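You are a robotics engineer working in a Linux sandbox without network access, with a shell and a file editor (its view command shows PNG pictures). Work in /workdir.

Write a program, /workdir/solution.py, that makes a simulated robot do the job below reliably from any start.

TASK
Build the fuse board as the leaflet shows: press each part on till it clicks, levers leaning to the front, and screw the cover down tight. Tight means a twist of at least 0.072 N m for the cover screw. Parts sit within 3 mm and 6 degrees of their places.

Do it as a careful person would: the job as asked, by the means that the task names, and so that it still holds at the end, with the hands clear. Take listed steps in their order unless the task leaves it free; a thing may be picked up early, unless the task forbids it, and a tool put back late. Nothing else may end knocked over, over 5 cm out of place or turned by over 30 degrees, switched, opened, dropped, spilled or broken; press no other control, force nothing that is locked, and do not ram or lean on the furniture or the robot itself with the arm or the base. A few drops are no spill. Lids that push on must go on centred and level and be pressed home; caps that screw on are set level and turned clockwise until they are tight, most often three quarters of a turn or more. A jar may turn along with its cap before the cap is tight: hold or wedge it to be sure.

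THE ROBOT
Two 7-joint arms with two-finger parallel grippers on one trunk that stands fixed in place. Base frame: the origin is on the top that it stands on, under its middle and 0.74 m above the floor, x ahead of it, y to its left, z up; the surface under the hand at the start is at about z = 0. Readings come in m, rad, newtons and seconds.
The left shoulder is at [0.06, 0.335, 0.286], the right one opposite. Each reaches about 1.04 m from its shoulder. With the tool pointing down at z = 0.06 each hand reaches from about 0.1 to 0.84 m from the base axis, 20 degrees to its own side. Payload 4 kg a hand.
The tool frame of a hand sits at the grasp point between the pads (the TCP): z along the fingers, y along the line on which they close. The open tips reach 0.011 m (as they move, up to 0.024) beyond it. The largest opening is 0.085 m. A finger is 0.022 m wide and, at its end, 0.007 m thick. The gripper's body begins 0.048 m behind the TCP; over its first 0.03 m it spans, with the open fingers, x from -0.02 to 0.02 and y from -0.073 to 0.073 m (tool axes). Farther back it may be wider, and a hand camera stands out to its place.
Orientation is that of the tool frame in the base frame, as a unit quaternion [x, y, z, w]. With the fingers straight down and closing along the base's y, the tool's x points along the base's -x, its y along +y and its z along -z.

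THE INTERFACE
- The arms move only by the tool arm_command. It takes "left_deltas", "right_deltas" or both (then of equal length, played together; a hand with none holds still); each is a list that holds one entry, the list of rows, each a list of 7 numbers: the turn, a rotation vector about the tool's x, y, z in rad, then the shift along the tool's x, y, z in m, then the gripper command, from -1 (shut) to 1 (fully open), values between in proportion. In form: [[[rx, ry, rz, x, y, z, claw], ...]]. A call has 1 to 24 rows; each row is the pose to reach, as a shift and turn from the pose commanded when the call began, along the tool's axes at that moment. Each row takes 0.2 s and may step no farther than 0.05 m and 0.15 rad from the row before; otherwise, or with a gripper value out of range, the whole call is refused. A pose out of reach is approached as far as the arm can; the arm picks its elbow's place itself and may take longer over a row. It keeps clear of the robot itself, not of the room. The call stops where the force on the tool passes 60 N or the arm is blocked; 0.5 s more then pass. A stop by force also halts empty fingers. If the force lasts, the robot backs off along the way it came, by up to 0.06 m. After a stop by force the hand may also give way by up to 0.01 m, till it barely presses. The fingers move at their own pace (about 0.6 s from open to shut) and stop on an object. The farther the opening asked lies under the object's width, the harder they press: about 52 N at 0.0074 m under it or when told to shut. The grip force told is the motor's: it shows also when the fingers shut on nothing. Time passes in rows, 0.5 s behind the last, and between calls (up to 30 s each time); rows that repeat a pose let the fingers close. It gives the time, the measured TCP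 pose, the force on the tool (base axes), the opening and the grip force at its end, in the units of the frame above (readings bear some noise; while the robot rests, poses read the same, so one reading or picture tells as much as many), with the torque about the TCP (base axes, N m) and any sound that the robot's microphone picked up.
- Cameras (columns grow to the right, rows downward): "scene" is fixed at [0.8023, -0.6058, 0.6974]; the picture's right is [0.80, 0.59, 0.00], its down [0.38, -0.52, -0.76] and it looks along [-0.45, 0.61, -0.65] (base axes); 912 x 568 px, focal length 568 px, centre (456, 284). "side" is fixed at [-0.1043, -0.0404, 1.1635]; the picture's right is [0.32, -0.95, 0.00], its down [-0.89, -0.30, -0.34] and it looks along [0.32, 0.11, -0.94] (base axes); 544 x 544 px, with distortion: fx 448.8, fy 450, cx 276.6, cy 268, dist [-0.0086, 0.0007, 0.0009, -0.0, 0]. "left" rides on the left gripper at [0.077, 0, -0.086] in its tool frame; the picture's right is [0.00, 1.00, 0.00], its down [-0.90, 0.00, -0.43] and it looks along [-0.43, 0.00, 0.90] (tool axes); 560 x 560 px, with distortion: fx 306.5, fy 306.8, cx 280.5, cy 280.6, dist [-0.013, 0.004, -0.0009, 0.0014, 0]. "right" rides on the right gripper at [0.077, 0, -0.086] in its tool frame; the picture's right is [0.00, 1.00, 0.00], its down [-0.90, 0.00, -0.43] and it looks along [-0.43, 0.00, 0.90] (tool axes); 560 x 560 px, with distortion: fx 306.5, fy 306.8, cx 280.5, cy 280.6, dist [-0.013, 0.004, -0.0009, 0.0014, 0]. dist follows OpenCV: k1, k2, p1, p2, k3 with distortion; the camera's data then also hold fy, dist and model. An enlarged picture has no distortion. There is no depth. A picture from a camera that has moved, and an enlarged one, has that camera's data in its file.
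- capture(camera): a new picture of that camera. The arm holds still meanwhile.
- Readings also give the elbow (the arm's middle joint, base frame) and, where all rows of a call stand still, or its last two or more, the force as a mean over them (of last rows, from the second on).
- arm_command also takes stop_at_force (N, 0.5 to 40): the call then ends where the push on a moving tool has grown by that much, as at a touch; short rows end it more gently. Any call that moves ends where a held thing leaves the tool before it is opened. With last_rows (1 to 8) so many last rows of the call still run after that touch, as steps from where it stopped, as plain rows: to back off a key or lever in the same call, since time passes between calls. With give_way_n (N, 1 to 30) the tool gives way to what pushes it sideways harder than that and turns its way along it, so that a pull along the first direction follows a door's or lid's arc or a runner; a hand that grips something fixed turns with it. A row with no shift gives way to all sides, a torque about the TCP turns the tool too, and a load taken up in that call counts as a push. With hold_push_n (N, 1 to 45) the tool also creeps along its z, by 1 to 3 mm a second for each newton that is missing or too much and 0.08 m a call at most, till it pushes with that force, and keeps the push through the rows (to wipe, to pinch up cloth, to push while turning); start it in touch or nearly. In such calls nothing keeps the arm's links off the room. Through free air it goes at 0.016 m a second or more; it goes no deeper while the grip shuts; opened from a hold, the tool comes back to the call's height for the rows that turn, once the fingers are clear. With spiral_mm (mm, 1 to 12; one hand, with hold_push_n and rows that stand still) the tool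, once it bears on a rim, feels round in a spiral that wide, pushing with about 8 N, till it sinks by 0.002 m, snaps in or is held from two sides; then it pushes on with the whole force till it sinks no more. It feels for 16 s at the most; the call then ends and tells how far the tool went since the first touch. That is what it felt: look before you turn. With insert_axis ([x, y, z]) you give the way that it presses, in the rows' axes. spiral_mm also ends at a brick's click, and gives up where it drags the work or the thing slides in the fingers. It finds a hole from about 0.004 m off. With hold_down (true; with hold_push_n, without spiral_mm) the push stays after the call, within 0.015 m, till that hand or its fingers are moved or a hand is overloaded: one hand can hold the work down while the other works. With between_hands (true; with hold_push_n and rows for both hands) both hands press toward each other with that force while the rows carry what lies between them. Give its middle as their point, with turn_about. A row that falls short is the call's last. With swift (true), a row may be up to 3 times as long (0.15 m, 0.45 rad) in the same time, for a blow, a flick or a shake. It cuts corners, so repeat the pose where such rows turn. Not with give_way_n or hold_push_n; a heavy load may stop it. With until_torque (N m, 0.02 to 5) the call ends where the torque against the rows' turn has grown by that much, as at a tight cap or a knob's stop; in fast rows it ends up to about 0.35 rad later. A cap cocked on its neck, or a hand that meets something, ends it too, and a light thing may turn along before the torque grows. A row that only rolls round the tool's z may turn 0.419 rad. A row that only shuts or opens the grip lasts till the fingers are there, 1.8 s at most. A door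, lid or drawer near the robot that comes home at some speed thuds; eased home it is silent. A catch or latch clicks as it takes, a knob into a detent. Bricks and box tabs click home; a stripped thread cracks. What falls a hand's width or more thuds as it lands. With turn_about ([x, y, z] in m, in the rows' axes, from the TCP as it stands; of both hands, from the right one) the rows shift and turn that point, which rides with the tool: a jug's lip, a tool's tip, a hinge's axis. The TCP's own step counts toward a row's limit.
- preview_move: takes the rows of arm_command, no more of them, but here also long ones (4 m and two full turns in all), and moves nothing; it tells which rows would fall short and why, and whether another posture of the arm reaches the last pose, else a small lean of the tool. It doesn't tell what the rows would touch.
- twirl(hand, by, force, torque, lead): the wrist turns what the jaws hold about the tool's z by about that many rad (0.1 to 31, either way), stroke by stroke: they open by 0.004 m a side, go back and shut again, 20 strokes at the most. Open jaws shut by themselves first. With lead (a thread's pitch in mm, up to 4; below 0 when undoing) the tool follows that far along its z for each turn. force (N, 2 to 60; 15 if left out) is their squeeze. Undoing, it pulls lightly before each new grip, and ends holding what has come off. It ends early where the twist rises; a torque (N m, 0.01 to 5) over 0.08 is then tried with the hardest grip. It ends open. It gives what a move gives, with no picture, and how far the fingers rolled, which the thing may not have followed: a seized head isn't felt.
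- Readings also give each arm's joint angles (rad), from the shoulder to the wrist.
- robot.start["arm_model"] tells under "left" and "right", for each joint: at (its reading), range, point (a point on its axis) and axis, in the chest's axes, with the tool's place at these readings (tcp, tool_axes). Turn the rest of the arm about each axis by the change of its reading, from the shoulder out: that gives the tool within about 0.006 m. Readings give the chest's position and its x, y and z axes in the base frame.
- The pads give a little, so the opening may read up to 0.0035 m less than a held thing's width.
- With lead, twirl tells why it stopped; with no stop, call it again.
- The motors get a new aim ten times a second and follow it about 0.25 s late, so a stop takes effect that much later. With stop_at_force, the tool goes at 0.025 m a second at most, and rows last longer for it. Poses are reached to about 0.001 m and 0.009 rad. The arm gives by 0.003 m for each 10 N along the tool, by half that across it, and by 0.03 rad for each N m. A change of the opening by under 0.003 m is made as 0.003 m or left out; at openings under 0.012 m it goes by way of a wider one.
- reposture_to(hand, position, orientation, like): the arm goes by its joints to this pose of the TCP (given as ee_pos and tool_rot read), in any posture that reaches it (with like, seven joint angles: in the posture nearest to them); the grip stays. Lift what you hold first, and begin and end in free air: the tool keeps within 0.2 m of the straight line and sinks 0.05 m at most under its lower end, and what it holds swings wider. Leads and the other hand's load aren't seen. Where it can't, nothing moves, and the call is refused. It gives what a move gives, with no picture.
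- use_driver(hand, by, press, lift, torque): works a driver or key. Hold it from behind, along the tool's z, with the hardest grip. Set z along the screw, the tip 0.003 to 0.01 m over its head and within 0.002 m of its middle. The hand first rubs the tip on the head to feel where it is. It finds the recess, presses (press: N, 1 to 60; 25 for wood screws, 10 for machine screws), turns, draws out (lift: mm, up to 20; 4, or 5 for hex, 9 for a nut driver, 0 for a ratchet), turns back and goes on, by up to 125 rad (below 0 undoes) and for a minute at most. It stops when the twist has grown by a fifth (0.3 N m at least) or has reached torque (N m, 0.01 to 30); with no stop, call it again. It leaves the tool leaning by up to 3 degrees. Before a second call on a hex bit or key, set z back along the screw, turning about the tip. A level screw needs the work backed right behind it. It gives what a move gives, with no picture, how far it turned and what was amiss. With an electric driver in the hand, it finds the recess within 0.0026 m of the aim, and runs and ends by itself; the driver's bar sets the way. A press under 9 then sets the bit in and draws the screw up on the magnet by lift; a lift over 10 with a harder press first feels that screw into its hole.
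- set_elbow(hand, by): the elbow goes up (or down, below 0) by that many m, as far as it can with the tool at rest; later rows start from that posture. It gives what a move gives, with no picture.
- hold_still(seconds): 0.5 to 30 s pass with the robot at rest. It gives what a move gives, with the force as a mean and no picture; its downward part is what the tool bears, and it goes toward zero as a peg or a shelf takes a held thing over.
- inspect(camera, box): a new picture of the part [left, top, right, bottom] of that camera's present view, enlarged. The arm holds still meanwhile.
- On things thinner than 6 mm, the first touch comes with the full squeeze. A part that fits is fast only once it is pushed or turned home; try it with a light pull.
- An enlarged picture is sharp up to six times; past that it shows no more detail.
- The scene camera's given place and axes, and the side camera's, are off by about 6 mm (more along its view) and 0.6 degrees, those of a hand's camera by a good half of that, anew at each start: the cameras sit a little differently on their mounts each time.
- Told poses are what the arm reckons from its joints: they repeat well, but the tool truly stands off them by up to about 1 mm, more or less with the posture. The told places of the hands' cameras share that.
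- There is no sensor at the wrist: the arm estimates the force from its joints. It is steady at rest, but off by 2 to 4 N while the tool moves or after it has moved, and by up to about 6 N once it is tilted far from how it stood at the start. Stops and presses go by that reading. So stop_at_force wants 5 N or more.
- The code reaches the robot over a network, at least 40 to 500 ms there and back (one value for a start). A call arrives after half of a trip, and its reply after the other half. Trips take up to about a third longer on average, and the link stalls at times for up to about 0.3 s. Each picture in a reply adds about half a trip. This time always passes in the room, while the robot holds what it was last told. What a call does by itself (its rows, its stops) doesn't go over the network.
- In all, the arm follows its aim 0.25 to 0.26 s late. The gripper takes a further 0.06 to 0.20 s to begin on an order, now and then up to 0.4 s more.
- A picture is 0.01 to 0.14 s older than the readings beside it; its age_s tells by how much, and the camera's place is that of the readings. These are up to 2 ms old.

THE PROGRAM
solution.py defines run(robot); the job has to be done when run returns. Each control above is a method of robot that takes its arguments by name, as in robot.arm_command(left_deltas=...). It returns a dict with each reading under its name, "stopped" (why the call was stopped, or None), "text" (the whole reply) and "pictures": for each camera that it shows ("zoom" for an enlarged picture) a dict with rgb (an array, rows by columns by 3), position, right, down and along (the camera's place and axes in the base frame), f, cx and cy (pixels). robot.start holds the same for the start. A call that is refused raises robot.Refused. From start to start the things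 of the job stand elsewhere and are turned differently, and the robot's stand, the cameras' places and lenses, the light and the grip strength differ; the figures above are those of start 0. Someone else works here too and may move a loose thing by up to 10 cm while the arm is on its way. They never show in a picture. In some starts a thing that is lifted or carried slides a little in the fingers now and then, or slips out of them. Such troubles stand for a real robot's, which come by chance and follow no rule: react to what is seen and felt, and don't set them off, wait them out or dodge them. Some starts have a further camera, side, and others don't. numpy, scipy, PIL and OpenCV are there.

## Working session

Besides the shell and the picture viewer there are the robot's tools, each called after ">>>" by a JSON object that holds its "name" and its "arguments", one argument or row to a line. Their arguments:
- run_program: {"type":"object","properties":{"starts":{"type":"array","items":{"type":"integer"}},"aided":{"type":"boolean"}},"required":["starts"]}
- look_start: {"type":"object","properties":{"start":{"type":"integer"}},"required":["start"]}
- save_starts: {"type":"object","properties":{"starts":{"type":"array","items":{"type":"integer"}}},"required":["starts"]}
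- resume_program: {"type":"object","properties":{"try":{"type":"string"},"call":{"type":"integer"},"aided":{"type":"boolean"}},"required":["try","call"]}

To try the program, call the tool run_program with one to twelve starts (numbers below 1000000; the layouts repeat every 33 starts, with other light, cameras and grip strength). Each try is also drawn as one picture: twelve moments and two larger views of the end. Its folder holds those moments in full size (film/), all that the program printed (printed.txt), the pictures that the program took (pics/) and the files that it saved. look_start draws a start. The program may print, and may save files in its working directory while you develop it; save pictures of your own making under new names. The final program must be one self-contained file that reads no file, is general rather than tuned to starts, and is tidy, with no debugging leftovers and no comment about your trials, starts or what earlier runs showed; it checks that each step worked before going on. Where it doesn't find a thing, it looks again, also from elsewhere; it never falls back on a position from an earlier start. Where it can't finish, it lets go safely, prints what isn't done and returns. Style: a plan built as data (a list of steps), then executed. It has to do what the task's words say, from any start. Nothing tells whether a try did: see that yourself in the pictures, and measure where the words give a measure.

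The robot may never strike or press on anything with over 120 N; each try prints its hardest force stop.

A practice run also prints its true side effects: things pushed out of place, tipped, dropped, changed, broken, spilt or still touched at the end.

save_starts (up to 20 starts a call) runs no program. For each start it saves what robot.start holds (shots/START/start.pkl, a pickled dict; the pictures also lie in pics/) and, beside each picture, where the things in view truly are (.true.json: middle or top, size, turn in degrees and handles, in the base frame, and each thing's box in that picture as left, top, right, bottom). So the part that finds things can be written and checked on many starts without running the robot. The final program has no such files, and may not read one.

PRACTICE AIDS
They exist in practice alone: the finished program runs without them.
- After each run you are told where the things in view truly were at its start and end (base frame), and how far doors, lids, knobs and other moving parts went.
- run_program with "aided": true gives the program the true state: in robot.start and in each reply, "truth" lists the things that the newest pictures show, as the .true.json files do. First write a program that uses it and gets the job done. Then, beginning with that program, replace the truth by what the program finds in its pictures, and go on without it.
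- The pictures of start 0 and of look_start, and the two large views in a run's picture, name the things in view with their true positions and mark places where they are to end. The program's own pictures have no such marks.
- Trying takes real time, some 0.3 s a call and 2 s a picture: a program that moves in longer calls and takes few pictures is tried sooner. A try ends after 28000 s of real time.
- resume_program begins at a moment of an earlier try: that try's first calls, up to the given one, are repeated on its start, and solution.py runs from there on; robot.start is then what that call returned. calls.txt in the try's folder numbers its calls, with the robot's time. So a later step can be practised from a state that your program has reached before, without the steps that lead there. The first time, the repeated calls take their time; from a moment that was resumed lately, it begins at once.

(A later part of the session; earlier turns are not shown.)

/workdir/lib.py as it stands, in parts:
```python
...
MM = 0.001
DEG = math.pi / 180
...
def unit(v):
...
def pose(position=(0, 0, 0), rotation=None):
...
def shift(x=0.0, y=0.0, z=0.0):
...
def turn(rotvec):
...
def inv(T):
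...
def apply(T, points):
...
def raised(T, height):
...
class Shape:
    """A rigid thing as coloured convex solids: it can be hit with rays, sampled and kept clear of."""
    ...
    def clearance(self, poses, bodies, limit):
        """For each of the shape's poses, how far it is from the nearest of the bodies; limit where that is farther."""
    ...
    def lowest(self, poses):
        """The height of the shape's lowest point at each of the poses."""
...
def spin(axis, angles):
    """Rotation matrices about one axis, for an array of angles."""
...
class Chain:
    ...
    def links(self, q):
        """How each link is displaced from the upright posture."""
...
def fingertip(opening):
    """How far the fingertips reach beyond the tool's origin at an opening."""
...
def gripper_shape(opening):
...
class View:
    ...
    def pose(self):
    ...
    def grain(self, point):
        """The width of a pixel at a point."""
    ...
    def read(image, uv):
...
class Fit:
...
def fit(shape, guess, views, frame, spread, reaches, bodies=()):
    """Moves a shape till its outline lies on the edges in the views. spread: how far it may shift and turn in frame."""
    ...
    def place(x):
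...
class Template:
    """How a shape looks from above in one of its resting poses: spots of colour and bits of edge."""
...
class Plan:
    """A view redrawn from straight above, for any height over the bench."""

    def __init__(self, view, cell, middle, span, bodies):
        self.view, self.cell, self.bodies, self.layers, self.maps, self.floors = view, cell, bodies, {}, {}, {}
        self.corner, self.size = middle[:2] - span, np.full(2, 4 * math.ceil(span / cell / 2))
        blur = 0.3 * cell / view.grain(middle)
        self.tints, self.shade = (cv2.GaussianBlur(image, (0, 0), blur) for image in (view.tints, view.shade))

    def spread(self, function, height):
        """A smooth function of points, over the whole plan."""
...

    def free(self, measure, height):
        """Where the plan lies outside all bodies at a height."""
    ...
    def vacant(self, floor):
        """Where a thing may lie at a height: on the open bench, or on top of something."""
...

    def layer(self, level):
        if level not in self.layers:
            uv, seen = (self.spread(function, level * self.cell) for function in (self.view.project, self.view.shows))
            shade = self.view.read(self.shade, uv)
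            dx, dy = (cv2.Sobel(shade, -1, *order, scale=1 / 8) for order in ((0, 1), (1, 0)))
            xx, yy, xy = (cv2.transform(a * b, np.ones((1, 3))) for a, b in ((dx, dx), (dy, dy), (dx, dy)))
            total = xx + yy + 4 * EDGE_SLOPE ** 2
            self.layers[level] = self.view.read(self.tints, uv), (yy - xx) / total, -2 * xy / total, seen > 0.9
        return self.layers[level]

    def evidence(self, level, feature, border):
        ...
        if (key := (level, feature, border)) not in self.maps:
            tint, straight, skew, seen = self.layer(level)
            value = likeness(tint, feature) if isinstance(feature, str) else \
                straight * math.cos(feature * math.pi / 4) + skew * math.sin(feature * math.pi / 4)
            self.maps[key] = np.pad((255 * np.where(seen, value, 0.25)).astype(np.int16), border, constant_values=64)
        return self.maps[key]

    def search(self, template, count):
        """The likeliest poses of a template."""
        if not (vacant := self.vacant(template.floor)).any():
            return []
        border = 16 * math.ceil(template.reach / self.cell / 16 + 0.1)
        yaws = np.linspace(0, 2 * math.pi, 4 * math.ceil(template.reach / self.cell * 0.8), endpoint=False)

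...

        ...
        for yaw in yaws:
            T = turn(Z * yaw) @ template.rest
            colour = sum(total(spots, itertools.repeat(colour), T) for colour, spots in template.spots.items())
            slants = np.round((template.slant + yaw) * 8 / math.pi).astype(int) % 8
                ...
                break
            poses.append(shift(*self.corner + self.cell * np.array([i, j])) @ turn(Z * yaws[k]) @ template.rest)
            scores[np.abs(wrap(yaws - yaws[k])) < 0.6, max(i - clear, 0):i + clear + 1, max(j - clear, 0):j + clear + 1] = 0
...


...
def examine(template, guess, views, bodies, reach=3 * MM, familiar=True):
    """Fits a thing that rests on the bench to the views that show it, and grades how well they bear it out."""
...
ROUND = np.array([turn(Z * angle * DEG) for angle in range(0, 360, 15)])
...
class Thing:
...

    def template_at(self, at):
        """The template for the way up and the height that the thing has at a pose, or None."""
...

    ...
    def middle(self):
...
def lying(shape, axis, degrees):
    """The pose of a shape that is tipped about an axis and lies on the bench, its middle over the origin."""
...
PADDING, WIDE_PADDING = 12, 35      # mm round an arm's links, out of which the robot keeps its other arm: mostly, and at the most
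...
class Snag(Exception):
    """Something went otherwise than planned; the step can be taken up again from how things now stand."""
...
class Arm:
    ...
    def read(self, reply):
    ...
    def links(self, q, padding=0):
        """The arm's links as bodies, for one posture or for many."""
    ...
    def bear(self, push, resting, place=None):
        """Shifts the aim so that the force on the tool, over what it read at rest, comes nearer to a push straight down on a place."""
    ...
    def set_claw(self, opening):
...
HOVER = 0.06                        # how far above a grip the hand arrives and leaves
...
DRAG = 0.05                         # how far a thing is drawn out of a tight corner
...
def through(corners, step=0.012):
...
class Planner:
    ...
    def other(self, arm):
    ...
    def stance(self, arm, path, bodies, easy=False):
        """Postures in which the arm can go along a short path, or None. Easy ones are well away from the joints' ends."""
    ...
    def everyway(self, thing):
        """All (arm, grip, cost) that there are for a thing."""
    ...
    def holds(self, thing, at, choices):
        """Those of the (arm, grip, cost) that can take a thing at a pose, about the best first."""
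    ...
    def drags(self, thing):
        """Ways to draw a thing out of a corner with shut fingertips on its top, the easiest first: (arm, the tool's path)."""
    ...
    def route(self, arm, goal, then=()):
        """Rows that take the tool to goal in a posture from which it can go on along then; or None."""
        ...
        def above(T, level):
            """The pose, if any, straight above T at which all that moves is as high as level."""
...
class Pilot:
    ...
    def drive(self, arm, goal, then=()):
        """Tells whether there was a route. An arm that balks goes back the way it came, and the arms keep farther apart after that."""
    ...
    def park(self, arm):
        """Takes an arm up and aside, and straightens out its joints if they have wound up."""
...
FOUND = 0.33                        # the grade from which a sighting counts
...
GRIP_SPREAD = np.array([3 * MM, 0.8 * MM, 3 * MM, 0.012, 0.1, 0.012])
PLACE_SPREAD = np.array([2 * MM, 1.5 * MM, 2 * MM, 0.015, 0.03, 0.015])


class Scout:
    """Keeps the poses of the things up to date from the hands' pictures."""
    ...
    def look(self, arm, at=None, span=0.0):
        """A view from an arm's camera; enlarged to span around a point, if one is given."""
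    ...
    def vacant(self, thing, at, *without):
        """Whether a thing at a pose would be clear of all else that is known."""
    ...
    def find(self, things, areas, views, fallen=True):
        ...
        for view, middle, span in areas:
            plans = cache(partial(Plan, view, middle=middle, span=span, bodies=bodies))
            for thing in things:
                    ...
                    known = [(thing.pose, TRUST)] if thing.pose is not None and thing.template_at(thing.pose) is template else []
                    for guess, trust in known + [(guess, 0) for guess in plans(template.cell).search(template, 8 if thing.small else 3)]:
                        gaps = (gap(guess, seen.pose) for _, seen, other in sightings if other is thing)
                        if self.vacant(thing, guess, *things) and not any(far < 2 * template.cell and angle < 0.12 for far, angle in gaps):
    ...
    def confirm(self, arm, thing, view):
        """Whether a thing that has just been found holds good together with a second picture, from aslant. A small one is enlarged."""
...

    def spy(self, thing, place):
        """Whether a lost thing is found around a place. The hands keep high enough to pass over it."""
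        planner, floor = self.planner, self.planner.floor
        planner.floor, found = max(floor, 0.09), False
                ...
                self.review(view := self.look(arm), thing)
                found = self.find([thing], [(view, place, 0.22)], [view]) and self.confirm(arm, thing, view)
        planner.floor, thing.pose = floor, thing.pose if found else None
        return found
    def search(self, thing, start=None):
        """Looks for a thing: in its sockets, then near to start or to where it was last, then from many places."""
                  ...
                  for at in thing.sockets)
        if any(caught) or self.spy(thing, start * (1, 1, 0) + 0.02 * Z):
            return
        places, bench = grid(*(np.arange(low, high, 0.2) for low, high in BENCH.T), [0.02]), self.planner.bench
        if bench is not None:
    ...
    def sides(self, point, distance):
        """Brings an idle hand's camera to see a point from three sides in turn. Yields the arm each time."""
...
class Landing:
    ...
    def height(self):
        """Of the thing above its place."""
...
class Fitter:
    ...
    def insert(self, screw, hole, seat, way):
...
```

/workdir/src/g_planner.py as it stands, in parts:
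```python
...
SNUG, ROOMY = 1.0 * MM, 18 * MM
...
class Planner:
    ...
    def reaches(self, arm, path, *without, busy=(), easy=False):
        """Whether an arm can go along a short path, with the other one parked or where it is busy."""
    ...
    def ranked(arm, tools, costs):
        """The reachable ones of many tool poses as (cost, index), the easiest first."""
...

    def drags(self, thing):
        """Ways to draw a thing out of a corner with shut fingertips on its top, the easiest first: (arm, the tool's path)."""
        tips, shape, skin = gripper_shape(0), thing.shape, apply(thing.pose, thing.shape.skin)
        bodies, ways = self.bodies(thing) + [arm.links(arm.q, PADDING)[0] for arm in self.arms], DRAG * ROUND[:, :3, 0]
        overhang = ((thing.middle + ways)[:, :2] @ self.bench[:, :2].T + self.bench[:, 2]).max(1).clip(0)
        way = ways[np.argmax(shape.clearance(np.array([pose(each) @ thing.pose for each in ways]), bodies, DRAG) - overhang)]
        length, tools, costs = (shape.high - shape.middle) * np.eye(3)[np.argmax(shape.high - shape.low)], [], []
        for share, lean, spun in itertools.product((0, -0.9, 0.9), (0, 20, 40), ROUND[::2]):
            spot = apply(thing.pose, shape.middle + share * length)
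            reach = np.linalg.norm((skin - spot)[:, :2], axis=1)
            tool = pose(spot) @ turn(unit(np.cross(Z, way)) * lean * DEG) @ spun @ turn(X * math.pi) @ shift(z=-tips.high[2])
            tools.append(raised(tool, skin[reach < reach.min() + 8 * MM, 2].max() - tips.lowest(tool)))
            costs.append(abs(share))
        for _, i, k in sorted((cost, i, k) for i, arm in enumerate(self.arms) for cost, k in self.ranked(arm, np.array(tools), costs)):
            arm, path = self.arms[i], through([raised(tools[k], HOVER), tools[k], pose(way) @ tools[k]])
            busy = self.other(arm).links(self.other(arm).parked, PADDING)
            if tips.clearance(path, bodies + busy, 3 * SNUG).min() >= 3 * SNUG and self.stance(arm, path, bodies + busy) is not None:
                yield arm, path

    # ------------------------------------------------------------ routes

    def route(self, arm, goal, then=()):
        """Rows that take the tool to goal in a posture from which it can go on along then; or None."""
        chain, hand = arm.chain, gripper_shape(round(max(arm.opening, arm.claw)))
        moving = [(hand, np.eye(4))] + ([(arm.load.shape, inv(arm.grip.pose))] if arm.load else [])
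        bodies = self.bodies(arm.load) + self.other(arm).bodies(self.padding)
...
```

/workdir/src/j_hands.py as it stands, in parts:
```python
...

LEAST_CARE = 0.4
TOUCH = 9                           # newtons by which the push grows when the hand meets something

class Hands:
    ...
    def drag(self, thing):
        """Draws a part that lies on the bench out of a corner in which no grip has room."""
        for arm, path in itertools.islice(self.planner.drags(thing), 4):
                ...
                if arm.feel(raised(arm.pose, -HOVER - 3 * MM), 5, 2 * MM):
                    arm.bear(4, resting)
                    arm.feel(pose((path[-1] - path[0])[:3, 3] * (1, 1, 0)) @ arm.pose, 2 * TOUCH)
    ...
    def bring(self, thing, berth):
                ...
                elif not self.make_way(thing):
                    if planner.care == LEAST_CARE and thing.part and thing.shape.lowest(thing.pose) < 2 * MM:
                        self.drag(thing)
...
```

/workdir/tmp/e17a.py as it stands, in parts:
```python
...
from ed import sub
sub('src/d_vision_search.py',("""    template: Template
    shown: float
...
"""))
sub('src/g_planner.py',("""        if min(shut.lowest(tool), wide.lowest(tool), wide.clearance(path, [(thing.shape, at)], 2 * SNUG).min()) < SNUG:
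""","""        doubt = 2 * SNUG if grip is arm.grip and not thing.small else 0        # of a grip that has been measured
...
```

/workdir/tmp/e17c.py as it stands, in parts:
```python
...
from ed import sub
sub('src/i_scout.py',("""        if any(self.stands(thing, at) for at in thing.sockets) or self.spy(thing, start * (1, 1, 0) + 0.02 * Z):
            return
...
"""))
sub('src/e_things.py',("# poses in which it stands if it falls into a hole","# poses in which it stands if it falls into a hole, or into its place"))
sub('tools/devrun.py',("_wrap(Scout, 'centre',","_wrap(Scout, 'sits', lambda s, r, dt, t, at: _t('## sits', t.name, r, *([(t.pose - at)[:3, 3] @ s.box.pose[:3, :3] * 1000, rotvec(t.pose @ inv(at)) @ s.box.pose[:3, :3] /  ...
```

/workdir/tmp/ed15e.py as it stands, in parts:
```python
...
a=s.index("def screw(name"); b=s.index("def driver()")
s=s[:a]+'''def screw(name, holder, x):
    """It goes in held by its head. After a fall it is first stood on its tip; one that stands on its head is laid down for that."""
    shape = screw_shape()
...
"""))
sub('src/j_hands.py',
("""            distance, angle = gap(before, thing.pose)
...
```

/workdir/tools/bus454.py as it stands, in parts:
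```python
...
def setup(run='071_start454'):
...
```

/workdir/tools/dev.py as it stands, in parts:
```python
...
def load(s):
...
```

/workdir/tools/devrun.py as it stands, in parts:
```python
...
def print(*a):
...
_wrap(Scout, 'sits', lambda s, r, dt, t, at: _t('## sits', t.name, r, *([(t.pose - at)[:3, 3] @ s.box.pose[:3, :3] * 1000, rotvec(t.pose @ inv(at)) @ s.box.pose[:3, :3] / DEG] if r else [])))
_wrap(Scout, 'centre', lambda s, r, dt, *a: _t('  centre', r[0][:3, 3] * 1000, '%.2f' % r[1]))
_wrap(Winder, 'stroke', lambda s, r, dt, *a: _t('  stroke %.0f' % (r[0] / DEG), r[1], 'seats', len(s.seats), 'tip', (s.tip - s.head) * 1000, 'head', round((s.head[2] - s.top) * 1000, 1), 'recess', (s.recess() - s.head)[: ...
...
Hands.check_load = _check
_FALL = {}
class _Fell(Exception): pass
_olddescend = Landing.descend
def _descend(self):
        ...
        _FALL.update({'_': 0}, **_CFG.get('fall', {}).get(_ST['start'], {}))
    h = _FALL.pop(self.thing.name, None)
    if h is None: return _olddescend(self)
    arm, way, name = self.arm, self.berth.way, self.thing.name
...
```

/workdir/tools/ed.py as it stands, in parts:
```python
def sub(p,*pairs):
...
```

```bash
cd /workdir && python - <<'EOF'
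import sys; sys.path.insert(0,'tools')
from ed import sub
sub('src/d_vision_search.py',
('''    """A view redrawn from straight above, for any height over the bench."""

    def __init__(self, view, cell, middle, span, bodies):
        self.view, self.cell, self.bodies, self.layers, self.maps, self.floors = view, cell, bodies, {}, {}, {}
        self.corner, self.size = middle[:2] - span, np.full(2, 4 * math.ceil(span / cell / 2))
        blur = 0.3 * cell / view.grain(middle)
        self.tints, self.shade = (cv2.GaussianBlur(image, (0, 0), blur) for image in (view.tints, view.shade))
''','''    """Views redrawn from straight above and laid over each other, for any height over the bench."""

    def __init__(self, views, cell, middle, span, bodies):
        self.cell, self.bodies, self.layers, self.maps, self.floors = cell, bodies, {}, {}, {}
        self.corner, self.size = middle[:2] - span, np.full(2, 4 * math.ceil(span / cell / 2))
        self.images = {view: [cv2.GaussianBlur(image, (0, 0), 0.3 * cell / view.grain(middle)) for image in (view.tints, view.shade)]
                       for view in views}
'''),
('''    def layer(self, level):
        if level not in self.layers:
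            uv, seen = (self.spread(function, level * self.cell) for function in (self.view.project, self.view.shows))
            shade = self.view.read(self.shade, uv)
''','''    def layer(self, view, level):
        if (view, level) not in self.layers:
            uv, seen = (self.spread(function, level * self.cell) for function in (view.project, view.shows))
            tint, shade = (view.read(image, uv) for image in self.images[view])
'''),
('''            self.layers[level] = self.view.read(self.tints, uv), (yy - xx) / total, -2 * xy / total, seen > 0.9
        return self.layers[level]
''','''            self.layers[view, level] = tint, (yy - xx) / total, -2 * xy / total, seen > 0.9
        return self.layers[view, level]
'''),
('''            tint, straight, skew, seen = self.layer(level)
''','''            tint, straight, skew, seen = map(np.array, zip(*(self.layer(view, level) for view in self.images)))
'''),
('''np.pad((255 * np.where(seen, value, 0.25)).astype''','''np.pad((255 * np.where(seen, value, 0.25).mean(0)).astype'''),
('''    def search(self, template, count):
        """The likeliest poses of a template."""
        if not (vacant := self.vacant(template.floor)).any():
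            return []
''','''    def search(self, template, count, height=0.0):
        """The likeliest (score, pose) of a template: where it can rest, or anywhere free if it is raised by a height."""
        rest = raised(template.rest, height)
        if not (vacant := self.free(Shape.distance, height + 8 * MM) if height else self.vacant(template.floor)).any():
            return []
'''),
('''T = turn(Z * yaw) @ template.rest
''','''T = turn(Z * yaw) @ rest
'''),
('''poses.append(shift(*self.corner + self.cell * np.array([i, j])) @ turn(Z * yaws[k]) @ template.rest)''',
 '''poses.append((scores[k, i, j], shift(*self.corner + self.cell * np.array([i, j])) @ turn(Z * yaws[k]) @ rest))'''),
)
sub('src/e_things.py',
('''    def template_at(self, at):''','''    def slanted(self):
        """Templates for all the ways up, in steps, in which one of the thing's axes is level."""
        tips = (tip for angle in np.arange(0, 360, 22.5) for tip in ((X, angle), (Y, angle), (spin(Z, angle * DEG) @ X, 90)))
        rests = {tuple(rest[2, :3].round(2)): rest for rest in (lying(self.shape, *tip) for tip in tips)}
        return [Template(self.shape, rest, self.badge) for rest in rests.values()]

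    def template_at(self, at):'''))
sub('src/i_scout.py',
('partial(Plan, view, middle','partial(Plan, [view], middle'),
('''                    for guess, trust in known + [(guess, 0) for guess in plans(template.cell).search(template, 8 if thing.small else 3)]:
''','''                    likely = plans(template.cell).search(template, 8 if thing.small else 3)
                    for guess, trust in known + [(guess, 0) for _, guess in likely]:
'''),
('''    def spy(self, thing, place):
        """Whether a lost thing is found around a place. The hands keep high enough to pass over it."""
''','''    def rummage(self, thing, place, view):
        """Whether a thing is found around a place in any pose at all, in or on or against something. The view is from above."""
        shape, bodies, templates = thing.shape, self.planner.bodies(thing), thing.slanted()
        views = [view] + [self.look(arm) for arm in self.sides(place, 0.24 + shape.radius)]
        plan = Plan(views, 1.2 * templates[0].cell, place, 0.17, bodies)
        guesses = [(score, guess, template) for template in templates for height in np.arange(5, 96, 9) * MM
                   for score, guess in plan.search(template, 2, height)]

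        def resting(at, slack):
            return abs(min(shape.clearance(at[None], bodies, 2 * slack)[0], shape.lowest(at))) < slack

        likely = (entry for entry in sorted(guesses, key=lambda entry: -entry[0]) if resting(entry[1], 8 * MM))
        fits = ((template, fit(shape, guess, views, pose(apply(guess, shape.middle)), LOOSE_SPREAD, np.array([7, 4, 2, 1.5]) * MM, bodies))
                for _, guess, template in itertools.islice(likely, 40))
        sightings = (examine(template, seen.pose, views, bodies) for template, seen in fits if resting(seen.pose, 4 * MM))
        best = max(sightings, key=lambda seen: seen.grade, default=None)
        thing.pose, thing.seen = best and best.pose, None
        return bool(best) and best.grade > 1.4 * FOUND

    def spy(self, thing, place, fallen=False):
        """Whether a lost thing is found around a place. The hands keep high enough to pass over it."""
'''),
('''[view]) and self.confirm(arm, thing, view)
''','''[view]) and self.confirm(arm, thing, view) \\
                    or fallen and self.rummage(thing, place, view)
'''),
('''        if any(caught) or self.spy(thing, start * (1, 1, 0) + 0.02 * Z):
            return
''','''        fallen = thing.home is not None and not thing.small
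        if any(caught) or self.spy(thing, start * (1, 1, 0) + 0.02 * Z, fallen) or fallen and self.spy(thing, self.box.middle, fallen):
            return
'''),
('''PLACE_SPREAD = np.array([2 * MM, 1.5 * MM, 2 * MM, 0.015, 0.03, 0.015])
''','''PLACE_SPREAD = np.array([2 * MM, 1.5 * MM, 2 * MM, 0.015, 0.03, 0.015])
LOOSE_SPREAD = np.repeat([5 * MM, 0.15], 3)
'''))
EOF
cat > tools/rum.py <<'EOF'
import sys; sys.path.insert(0,'tools')
from replay import *
import lib
LOG=[]
_ex=lib.examine
def ex(*a,**k): r=_ex(*a,**k); LOG.append(r); return r
lib.examine=ex
def rummage(f,t,views,place=None,n=4):
    s=f.scout; it=iter(views[1:]); s.sides=lambda *a:[0]*(len(views)-1); s.look=lambda *a:next(it); LOG.clear(); t0=time.process_time()
    ok=s.rummage(t,f.box.middle if place is None else place,views[0]); print(t.name,ok,'%.0fs'%(time.process_time()-t0),len(LOG))
    for e in sorted(LOG,key=lambda e:-e.grade)[:n]: print('  grade %.2f sup %.2f shown %.2f'%(e.grade,e.support,e.shown),apply(inv(f.box.pose)@e.pose,t.shape.middle)*1000,'up',e.pose[2,:3],'clr %.1f'%(t.shape.clearance(e.pose[None],f.planner.bodies(t),.02)[0]*1000))
    return ok
if __name__=='__main__':
    run=sys.argv[1]; views=[at(run,int(n))[2] for n in sys.argv[3:]]; f,_,_,T=at(run,int(sys.argv[-1])); t=f.things[sys.argv[2]]; t.pose=None
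    print('truth',tru(T,t.name) is not None and apply(inv(f.box.pose),tru(T,t.name))*1000)
    if rummage(f,t,views): print([(a.side,g.width,round(c,2)) for a,g,c in itertools.islice(f.planner.holds(t,t.pose,f.planner.everyway(t)),6)])
    for n in os.environ.get('NEG','').split(','):
        if n: u=f.things[n]; p=u.pose; rummage(f,u,views,n=1); u.pose=p
EOF
NEG="grey breaker,blank,busbar,screwdriver,cover" python tools/rum.py 072_start459 isolator 48 45 46 47
cat >> tools/d458.py <<'EOF'
t0=time.time()
for arm,path in itertools.islice(P.drags(t),6):
    T=path[5]; print(arm.side,apply(T,(0,0,fingertip(0)*MM))*1000,T[:3,2],T[:3,1],(path[-1]-path[0])[:3,3]*1000,'%.1fs'%(time.time()-t0))
    arm.opening=arm.claw=0; r=P.route(arm,path[0],path); print('  route',r is not None and len(r))
    moved=pose((path[-1]-path[0])[:3,3]*(1,1,0))@t.pose; print('  holds after',len(list(P.holds(t,moved,P.everyway(t)))))
EOF
python tools/d458.py | tail -18
```

```text
truth [11.59 11.26 32.  ]
isolator True 20s 34
  grade 0.74 sup 0.76 shown 1.00 [11.35 12.13 31.24] up [ 0.98 -0.18 -0.  ] clr -0.5
  grade 0.72 sup 0.76 shown 1.00 [11.37 12.15 31.29] up [ 0.98 -0.18 -0.  ] clr -0.5
  grade 0.72 sup 0.76 shown 1.00 [11.36 12.14 31.29] up [ 0.98 -0.18 -0.  ] clr -0.5
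  grade 0.72 sup 0.75 shown 1.00 [11.41 12.18 31.18] up [ 0.98 -0.18 -0.01] clr -0.5
[('right', 50, np.float64(2.82)), ('right', 50, np.float64(2.82))]
grey breaker False 18s 15
  grade 0.37 sup 0.41 shown 0.94 [ 81.92 -11.93  36.99] up [ 0.71 -0.05  0.71] clr -3.2
blank False 16s 29
  grade 0.36 sup 0.42 shown 1.00 [76.48 -6.76 88.31] up [-0.09 -0.01 -1.  ] clr -0.8
busbar False 17s 32
  grade 0.37 sup 0.56 shown 1.00 [45.98 98.65 28.97] up [-0.   -0.98  0.2 ] clr -0.3
screwdriver False 18s 12
  grade 0.29 sup 0.38 shown 0.94 [-26.59  88.11  56.03] up [0.89 0.02 0.45] clr -1.4
cover False 33s 23
  grade 0.27 sup 0.31 shown 0.94 [  1.57  32.08 117.67] up [ 0.02 -0.7  -0.71] clr -1.0
right 25 45 [-24.  20.  12.] [ 0.3  -0.17 -0.94] [-0.82  0.46 -0.34] low 2.7 {'leaflet': np.float64(-12.9)} True inf
right 25 45 [-24.  20.  12.] [ 0.3  -0.17 -0.94] [ 0.82 -0.46  0.34] low 2.7 {'leaflet': np.float64(-12.9)} True inf
right 25 45 [-28.  19.  12.] [ 0.  0. -1.] [-0.87  0.49  0.  ] low 2.5 {'leaflet': np.float64(-7.2)} True inf
right 25 45 [-28.  19.  12.] [ 0.  0. -1.] [ 0.87 -0.49  0.  ] low 2.5 {'leaflet': np.float64(-7.2)} True inf
right 25 45 [-32.  20.  12.] [-0.3   0.17 -0.94] [-0.82  0.46  0.34] low 2.7 {'leaflet': np.float64(4.6)} False inf
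right 25 45 [-32.  20.  12.] [-0.3   0.17 -0.94] [ 0.82 -0.46 -0.34] low 2.7 {'leaflet': np.float64(4.6)} False inf
right 25 45 [-36.  19.  12.] [-0.56  0.31 -0.77] [-0.67  0.37  0.64] low 2.8 {'leaflet': np.float64(11.1)} False inf
right 25 45 [-36.  19.  12.] [-0.56  0.31 -0.77] [ 0.67 -0.37 -0.64] low 2.8 {'leaflet': np.float64(11.1)} False inf
right 25 45 [36. 19. 12.] [ 0.56 -0.31 -0.77] [-0.67  0.37 -0.64] low 2.8 {'box': np.float64(-5.2), 'leaflet': np.float64(-1.6), 'isolator': np.float64(-2.8), 'blank': np.float64(15.8)} True inf
right 25 45 [36. 19. 12.] [ 0.56 -0.31 -0.77] [ 0.67 -0.37  0.64] low 2.8 {'box': np.float64(15.0), 'leaflet': np.float64(-1.6), 'isolator': np.float64(17.8), 'blank': np.float64(15.8)} True inf
right 25 45 [32. 20. 12.] [ 0.3  -0.17 -0.94] [-0.82  0.46 -0.34] low 2.7 {'box': np.float64(16.0), 'leaflet': np.float64(-8.0)} True inf
right 25 45 [32. 20. 12.] [ 0.3  -0.17 -0.94] [ 0.82 -0.46  0.34] low 2.7 {'leaflet': np.float64(-8.0)} True inf
right 25 45 [28. 19. 12.] [ 0.  0. -1.] [-0.87  0.49  0.  ] low 2.5 {'leaflet': np.float64(-12.5)} True inf
right 25 45 [28. 19. 12.] [ 0.  0. -1.] [ 0.87 -0.49  0.  ] low 2.5 {'leaflet': np.float64(-12.5)} True inf
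right 25 45 [24. 20. 12.] [-0.3   0.17 -0.94] [-0.82  0.46  0.34] low 2.7 {'leaflet': np.float64(-11.8)} True inf
right 25 45 [24. 20. 12.] [-0.3   0.17 -0.94] [ 0.82 -0.46 -0.34] low 2.7 {'leaflet': np.float64(-11.8)} True inf
right 25 45 [20. 19. 12.] [-0.56  0.31 -0.77] [-0.67  0.37  0.64] low 2.8 {'leaflet': np.float64(-11.9)} False inf
right 25 45 [20. 19. 12.] [-0.56  0.31 -0.77] [ 0.67 -0.37 -0.64] low 2.8 {'leaflet': np.float64(-11.9)} False inf
```

```bash
cd /workdir && cat > tools/dbgdrag.py <<'EOF'
import sys; sys.path.insert(0,'tools')
from replay import *
f,arm,v,T=at('072_start458',39); self=P=f.planner; thing=t=f.things['blue bar']; self.care=.4
tips, shape, skin = gripper_shape(0), thing.shape, apply(thing.pose, thing.shape.skin)
bodies, ways = self.bodies(thing) + [arm.links(arm.q, PADDING)[0] for arm in self.arms], DRAG * ROUND[:, :3, 0]
overhang = ((thing.middle + ways)[:, :2] @ self.bench[:, :2].T + self.bench[:, 2]).max(1).clip(0)
rooms=shape.clearance(np.array([pose(each) @ thing.pose for each in ways]), bodies, DRAG); print((rooms*1000).round(),overhang*1000)
print([len(list(P.holds(t,pose(w)@t.pose,P.everyway(t)))) for w in ways])
way=ways[(rooms-overhang).argmax()]; print(way*1000)
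length=(shape.high - shape.middle) * np.eye(3)[0]
for share,lean in itertools.product((0,-.9,.9),(0,20,40,55)):
    out=[]
    for spun in ROUND[::2]:
        spot = apply(thing.pose, shape.middle + share * length)
        reach = np.linalg.norm((skin - spot)[:, :2], axis=1)
        tool = pose(spot) @ turn(unit(np.cross(Z, way)) * lean * DEG) @ spun @ turn(X * math.pi) @ shift(z=-tips.high[2])
        tool=raised(tool, skin[reach < reach.min() + 8 * MM, 2].max() - tips.lowest(tool))
        path=through([raised(tool, HOVER), tool, pose(way) @ tool]); arm=f.arms[1]
        busy = self.other(arm).links(self.other(arm).parked, PADDING)
        c=tips.clearance(path, bodies + busy, .02).min()
        out.append('%4.0f%s'%(c*1000,'  ' if c<.001 else 'ok' if self.stance(arm, path, bodies + busy) is not None else 'X ' ))
    print(share,lean,spot*1000,*out)
EOF
python tools/dbgdrag.py
```

```text
[ 17.   4.  -8. -13. -15. -13. -13. -11.  -4.   4.  13.  22.  31.  34.  35.  32.  42.  50.  50.  50.  50.  50.  42.  30.] [0. 0. 0. 0. 0. 0. 0. 0. 0. 0. 0. 0. 0. 0. 0. 0. 0. 0. 0. 0. 0. 0. 0. 0.]
[0, 0, 0, 0, 0, 0, 0, 0, 4, 12, 12, 14, 30, 18, 22, 26, 26, 26, 24, 26, 26, 18, 10, 4]
[-12.94 -48.3    0.  ]
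0 0 [549.81 -56.26   8.  ]   -2    -23    -19     17X     1     -3      0      1X     3X    16X     1     -3  
0 20 [549.81 -56.26   8.  ]   20X    20X    12X    20X    20X    20X    20X    20X    20X    20X    20X    20X 
0 40 [549.81 -56.26   8.  ]   20X    20X    20X    20X    20X    20X    19X    20X    20X    20X    20X    20X 
0 55 [549.81 -56.26   8.  ]   20X    20X    20X    20X    20X    19X    15X    15X    18X    20X    20X    20X 
-0.9 0 [584.35 -75.63   8.  ]    3X   -11    -23    -11     15X     3X     3X     8X     4X     7X    11X     3X 
-0.9 20 [584.35 -75.63   8.  ]   20X    20X    13X    13X    20X    20X    20X    20X    20X    20X    20X    20X 
-0.9 40 [584.35 -75.63   8.  ]   20X    20X    20X    20X    20X    20X    20X    20X    20X    20X    20X    20X 
-0.9 55 [584.35 -75.63   8.  ]   20X    20X    20X    20X    20X    20X    20X    20X    20X    20X    20X    20X 
0.9 0 [515.27 -36.89   8.  ]    4X    -9     12X    11X     5X     5X    14X    15X    17X    11X     5X     5X 
0.9 20 [515.27 -36.89   8.  ]   20X    19X    19X    14X    14X    17X    20X    19X    19X    14X    14X    17X 
0.9 40 [515.27 -36.89   8.  ]   16X    16X    11X    11X     9X    20X     6X     7X    11X    11X     9X    20X 
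0.9 55 [515.27 -36.89   8.  ]   12X    13X     7X     2X     4X    13X    -2      2X     1      6X     4X    10X 
```

```bash
cd /workdir && python - <<'EOF'
import sys; sys.path.insert(0,'tools')
from ed import sub
sub('src/g_planner.py',
('''            busy = self.other(arm).links(self.other(arm).parked, PADDING)
            if tips.clearance(path, bodies + busy, 3 * SNUG).min() >= 3 * SNUG and self.stance(arm, path, bodies + busy) is not None:
                yield arm, path
''','''            if tips.clearance(path, bodies, 3 * SNUG).min() >= 3 * SNUG and self.reaches(arm, path, thing):
                yield arm, path
'''))
EOF
python tools/d458.py | tail -18; python tools/bus454.py; python - <<'EOF'
import sys; sys.path.insert(0,'tools')
from bus454 import *
f=setup(); t=f.things['busbar']; t.pose=pickle.load(open('tmp/bus454.pkl','rb')); self=f.planner; self.care=.4; thing=t
tips, shape, skin = gripper_shape(0), thing.shape, apply(thing.pose, thing.shape.skin)
bodies, ways = self.bodies(thing) + [arm.links(arm.q, PADDING)[0] for arm in self.arms], DRAG * ROUND[:, :3, 0]
rooms=shape.clearance(np.array([pose(each) @ thing.pose for each in ways]), bodies, DRAG); print((rooms*1000).round())
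print([len(list(self.holds(t,pose(w)@t.pose,self.everyway(t)))) for w in ways])
way=ways[rooms.argmax()]; print(way*1000)
length=(shape.high - shape.middle) * np.eye(3)[0]
for share,lean in itertools.product((0,-.9,.9),(20,40,55)):
    out=[]
    for spun in ROUND[::2]:
        spot = apply(thing.pose, shape.middle + share * length)
        reach = np.linalg.norm((skin - spot)[:, :2], axis=1)
        tool = pose(spot) @ turn(unit(np.cross(Z, way)) * lean * DEG) @ spun @ turn(X * math.pi) @ shift(z=-tips.high[2])
        tool=raised(tool, skin[reach < reach.min() + 8 * MM, 2].max() - tips.lowest(tool))
        path=through([raised(tool, HOVER), tool, pose(way) @ tool])
        c=tips.clearance(path, bodies, .02).min()
        out.append('%4.0f%s'%(c*1000,'  ' if c<.001 else ''.join(a.side[0] if self.reaches(a,path,t) else '-' for a in f.arms)))
    print(share,lean,spot*1000,*out)
EOF
```

```text
left [549.81 -56.26  16.  ] [-0.  0. -1.] [-1.  0.  0.] [-12.94 -48.3  -60.  ] 0.0s
  route False
  holds after 26
left [549.81 -56.26  16.  ] [ 0. -0. -1.] [ 1. -0.  0.] [-12.94 -48.3  -60.  ] 2.2s
  route False
  holds after 26
left [549.81 -56.26  16.  ] [-0.  0. -1.] [-0.87  0.5   0.  ] [-12.94 -48.3  -60.  ] 4.7s
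  route False
  holds after 26
right [549.81 -56.26  16.  ] [-0.  0. -1.] [-1.  0.  0.] [-12.94 -48.3  -60.  ] 7.2s
  route 21
  holds after 26
right [549.81 -56.26  16.  ] [ 0. -0. -1.] [ 1. -0.  0.] [-12.94 -48.3  -60.  ] 7.9s
  route 7
  holds after 26
right [549.81 -56.26  16.  ] [-0.  0. -1.] [-0.87  0.5   0.  ] [-12.94 -48.3  -60.  ] 8.3s
  route 25
  holds after 26
(array([115.78, 343.4 ,  14.6 ]), array([[-0.16, -0.  ,  0.99],
       [ 0.99, -0.  ,  0.16],
       [ 0.  ,  1.  ,  0.  ]]), np.float64(0.6001958591364297))
column [[ 59.97 330.02 157.5 ]
 [ 59.98 335.44 285.8 ]] holds 0
dist to foot [-0.]
[ 32.  33.  31.  24.  16.   5.  -6. -19. -28. -29. -29. -29. -29. -29. -29. -29. -29. -28. -20.  -9.   3.  14.  23.  28.]
[0, 0, 0, 0, 0, 0, 0, 0, 0, 0, 0, 0, 0, 0, 0, 0, 0, 0, 1, 1, 1, 2, 0, 0]
[48.3  12.94  0.  ]
0 20 [115.78 343.4   14.6 ]  -23    -26    -25    -33    -32    -27    -55    -49    -25    -33    -32    -20  
0 40 [115.78 343.4   14.6 ]  -11    -12    -12    -11    -12    -12    -11    -12    -12    -11    -12    -12  
0 55 [115.78 343.4   14.6 ]  -10    -10     -9     -9    -10    -10    -10    -10     -9     -9    -10    -10  
-0.9 20 [123.79 295.47  14.6 ]  -15    -12    -25    -24    -14    -48    -47    -21    -25    -24     -8    -16  
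-0.9 40 [123.79 295.47  14.6 ]   -7     -8     -9    -15    -11     -9     -4     -8     -9    -15    -11     -9  
-0.9 55 [123.79 295.47  14.6 ]  -12     -9    -12    -15    -15     -8     -8     -9    -12    -15    -15    -13  
0.9 20 [107.76 391.34  14.6 ]  -10    -12    -13    -11    -21    -21    -25    -44    -36    -11    -21    -21  
0.9 40 [107.76 391.34  14.6 ]    4--    5l-    5l-    4--    3--    4--    4--    0      5l-    4--    3--    4--
0.9 55 [107.76 391.34  14.6 ]   -2     -1      7l-    6l-    7--    8--    7--    6l-    7l-    6l-    7--    1  
```

```bash
cd /workdir && python - <<'EOF'
import sys,re; sys.path.insert(0,'tools')
from ed import sub
s=open('src/g_planner.py').read()
a=s.index('    def drags(self, thing):'); b=s.index('    # ------------------------------------------------------------ routes')
s=s[:a]+'''    def drags(self, thing):
        """Ways to draw a thing out of a corner with shut fingertips on its top, the best first: (arm, the tool's path)."""
        tips, shape, skin = gripper_shape(0), thing.shape, apply(thing.pose, thing.shape.skin)
        bodies = self.bodies(thing) + [arm.links(arm.q, PADDING)[0] for arm in self.arms]
        length = thing.pose[:3, np.argmax(shape.high - shape.low)] * (shape.high - shape.middle).max()

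        def gain(way):
            room = shape.clearance(np.array([pose(share * way + 3 * MM * Z) @ thing.pose for share in (0.5, 1)]), bodies, DRAG).mean()
            overhang = max(*self.bench[:, :2] @ (thing.middle + way)[:2] + self.bench[:, 2], 0)
            return room - overhang + DRAG / 4 * any(self.holds(thing, pose(way) @ thing.pose, self.everyway(thing)))

        for way in sorted(DRAG * ROUND[:, :3, 0], key=gain, reverse=True)[:8]:
            tools, costs = [], []
            for share, lean, spun in itertools.product((0, -0.9, 0.9), (0, 20, 40), ROUND[::2]):
                spot = thing.middle + share * length
                reach = np.linalg.norm((skin - spot)[:, :2], axis=1)
                tool = pose(spot) @ turn(unit(np.cross(Z, way)) * lean * DEG) @ spun @ turn(X * math.pi) @ shift(z=-tips.high[2])
                tools.append(raised(tool, skin[reach < reach.min() + 8 * MM, 2].max() - tips.lowest(tool)))
                costs.append(abs(share))
            for _, i, k in sorted((cost, i, k) for i, arm in enumerate(self.arms) for cost, k in self.ranked(arm, np.array(tools), costs)):
                path = through([raised(tools[k], HOVER), tools[k], pose(way) @ tools[k]])
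                if tips.clearance(path, bodies, 3 * SNUG).min() >= 3 * SNUG and self.reaches(self.arms[i], path, thing):
                    yield self.arms[i], path

'''+s[b:]
open('src/g_planner.py','w').write(s)
sub('src/j_hands.py',
('LEAST_CARE = 0.4\n','LEAST_CARE = 0.4                    # the share of the usual distances that is kept in any case\n'),
('Draws a part that lies on the bench out of','Draws a part out of'),
('arm.bear(4, resting)','arm.bear(8, resting)'),
('thing.part and thing.shape.lowest(thing.pose) < 2 * MM:','thing.part:'))
sub('tools/devrun.py',
('''    h = _FALL.pop(self.thing.name, None)
''','''    if _THROW is None: globals()['_THROW'] = dict(_CFG.get('throw', {}).get(_ST['start'], {}))
    if _THROW.get(self.thing.name, 0) > 0:
        _THROW[self.thing.name] -= 1; arm, name = self.arm, self.thing.name; rng = np.random.default_rng(_ST['start'] * 1000 + _ST['calls']); B = self.scout.box.pose
        self.hands.pilot.park(self.hands.planner.other(arm))
        for _ in range(30):
            off = (apply(B, (rng.uniform(-100, 100) * MM, rng.uniform(-50, 30) * MM, 0)) - self.thing.middle) * (1, 1, 0) * rng.uniform(0.2, 1) + 0.012 * Z
            goal = pose(off + arm.pose[:3, 3]) @ turn(Z * rng.normal(0, 0.3)) @ pose(rotation=arm.pose[:3, :3]) @ turn(Y * rng.normal(0, 0.25))
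            if self.hands.pilot.drive(arm, goal): break
        arm.set_claw(arm.opening + 8); arm.set_claw(0)
        raise Snag(f'INJECTED throw of {name}')
    h = _FALL.pop(self.thing.name, None)
'''),
('_FALL = {}\n','_FALL = {}; _THROW = None\n'),
("_wrap(Scout, 'centre',","""def _rummaged(s, r, dt, t, place, view):
    tr = _ST['truth'].get(_TN.get(t.name, t.name)); B = inv(s.box.pose)
    _t('## rummage', t.name, r, 'view', len(_VIEWS) - 1, '%.0fs' % dt, *([apply(B, t.middle) * 1000, 'up', (t.pose[2, :3] * 10).round(), 'grade %.2f' % _ST.get('best', 0)] if t.pose is not None else []), *(['true', apply(B, tr['centre']) * 1000] if tr else []))
_oldrum, _oldex = Scout.rummage, examine
def examine(*a, **k): r = _oldex(*a, **k); _ST['best'] = max(_ST.get('best', 0), r.grade); return r
def _rum(self, *a): _ST['best'] = 0; return _oldrum(self, *a)
Scout.rummage = _rum; _wrap(Scout, 'rummage', _rummaged)
_wrap(Hands, 'drag', lambda s, r, dt, t: _t('## dragged', t.name, '%.0fs' % dt))
_wrap(Scout, 'centre',"""))
EOF
python tools/d458.py | tail -18; python tools/bus454.py; awk 'length>140' src/*.py; echo "dict(resume=('072_start458',2),until=3)" > tmp/cfg.txt; python tools/build.py tools/devrun.py; sed -n 105,116p runs/072_start458/calls.txt | cut -c1-120
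```

```text
left [549.81 -56.26  16.  ] [-0.  0. -1.] [-1.  0.  0.] [-12.94 -48.3  -60.  ] 1.6s
  route False
  holds after 26
left [549.81 -56.26  16.  ] [ 0. -0. -1.] [ 1. -0.  0.] [-12.94 -48.3  -60.  ] 3.4s
  route False
  holds after 26
left [549.81 -56.26  16.  ] [-0.  0. -1.] [-0.87  0.5   0.  ] [-12.94 -48.3  -60.  ] 5.4s
  route False
  holds after 26
right [549.81 -56.26  16.  ] [-0.  0. -1.] [-1.  0.  0.] [-12.94 -48.3  -60.  ] 7.4s
  route 21
  holds after 26
right [549.81 -56.26  16.  ] [ 0. -0. -1.] [ 1. -0.  0.] [-12.94 -48.3  -60.  ] 7.8s
  route 7
  holds after 26
right [549.81 -56.26  16.  ] [-0.  0. -1.] [-0.87  0.5   0.  ] [-12.94 -48.3  -60.  ] 8.3s
  route 25
  holds after 26
(array([115.78, 343.4 ,  14.6 ]), array([[-0.16, -0.  ,  0.99],
       [ 0.99, -0.  ,  0.16],
       [ 0.  ,  1.  ,  0.  ]]), np.float64(0.6001958591364297))
column [[ 59.97 330.02 157.5 ]
 [ 59.98 335.44 285.8 ]] holds 0
dist to foot [-0.]
left [107.76 391.34  36.46] [-0.56 -0.32 -0.77] [ 0.76 -0.56 -0.32] [ 43.3  25.  -60. ] 2.2s
  route 17
left [107.76 391.34  34.99] [-0.56 -0.32 -0.77] [ 0.5  -0.87  0.  ] [ 43.3  25.  -60. ] 2.5s
  route 17
left [107.76 391.34  36.46] [-0.56 -0.32 -0.77] [-0.76  0.56  0.32] [ 43.3  25.  -60. ] 2.7s
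  route 20
left [107.76 391.34  34.99] [-0.56 -0.32 -0.77] [-0.5   0.87  0.  ] [ 43.3  25.  -60. ] 2.8s
  route 30
right [123.79 295.47  35.95] [-0.45  0.45 -0.77] [0.54 0.82 0.17] [ 35.36 -35.36 -60.  ] 3.6s
  route 25
left [123.79 295.47  36.47] [-0.45  0.45 -0.77] [0.12 0.88 0.45] [ 35.36 -35.36 -60.  ] 3.8s
  route 31
105 260.8 s arm_command
106 262.2 s arm_command
107 263.4 s arm_command
108 266.6 s arm_command
109 268.4 s arm_command
110 268.6 s capture
111 271.9 s arm_command
112 274.5 s arm_command
113 274.6 s capture
114 276.3 s arm_command
115 277.4 s arm_command
116 284.4 s arm_command
```

>>> {"name": "resume_program", "arguments": {
  "try": "072_start458",
  "call": 113,
  "aided": true
}}

```text
start 458: the program ran to its end; ended at 546 s after 126 calls; force stops 0; side effects: none; picture: runs/073_start458/film.png
truly, at the start (base frame, m): fuse board cover middle [0.371, 0.502, 0.025], turned -86.0 degrees; blank module middle [0.395, -0.108, 0.036], turned -73.0 degrees; green breaker middle [0.184, -0.067, 0.041], turned -103.0 degrees; yellow breaker middle [0.137, -0.177, 0.041], turned -84.0 degrees; grey breaker middle [0.263, -0.221, 0.041], turned -100.0 degrees; blue breaker middle [0.16, 0.058, 0.041], turned -106.0 degrees; purple breaker middle [0.118, -0.017, 0.041], turned -100.0 degrees; earth leakage trip middle [0.341, -0.166, 0.041], turned -95.0 degrees; surge module middle [0.372, -0.251, 0.037], turned -58.0 degrees; main isolator middle [0.375, -0.009, 0.018], turned -43.0 degrees; busbar middle [0.108, 0.479, 0.01], turned -33.0 degrees; green terminal bar middle [0.481, -0.236, 0.008], turned 17.0 degrees; blue terminal bar middle [0.596, -0.084, 0.008], turned 151.0 degrees; cover screw middle [0.226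, 0.442, 0.016], turned -90.0 degrees; cover screw middle [0.226, 0.398, 0.016], turned -90.0 degrees; leaflet middle [0.631, 0.202, 0.133], turned -93.0 degrees
truly, at the end (base frame, m): fuse board cover middle [0.371, 0.502, 0.025], turned -86.0 degrees; blank module middle [0.395, -0.108, 0.036], turned -73.0 degrees; green breaker middle [0.184, -0.067, 0.041], turned -103.0 degrees; yellow breaker middle [0.137, -0.177, 0.041], turned -84.0 degrees; grey breaker middle [0.263, -0.221, 0.041], turned -100.0 degrees; blue breaker middle [0.16, 0.058, 0.041], turned -106.0 degrees; purple breaker middle [0.118, -0.017, 0.041], turned -100.0 degrees; earth leakage trip middle [0.341, -0.166, 0.041], turned -95.0 degrees; surge module middle [0.372, -0.251, 0.037], turned -58.0 degrees; main isolator middle [0.375, -0.009, 0.018], turned -43.0 degrees; busbar middle [0.108, 0.479, 0.01], turned -33.0 degrees; green terminal bar middle [0.381, 0.243, 0.043], turned 90.0 degrees; blue terminal bar middle [0.381, 0.127, 0.043], turned -90.0 degrees; cover screw middle [0.226, 0.442, 0.016], turned -90.0 degrees; cover screw middle [0.226, 0.398, 0.016], turned -90.0 degrees; green screwdriver middle [0.475, 0.204, 0.015], turned -90.0 degrees
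```

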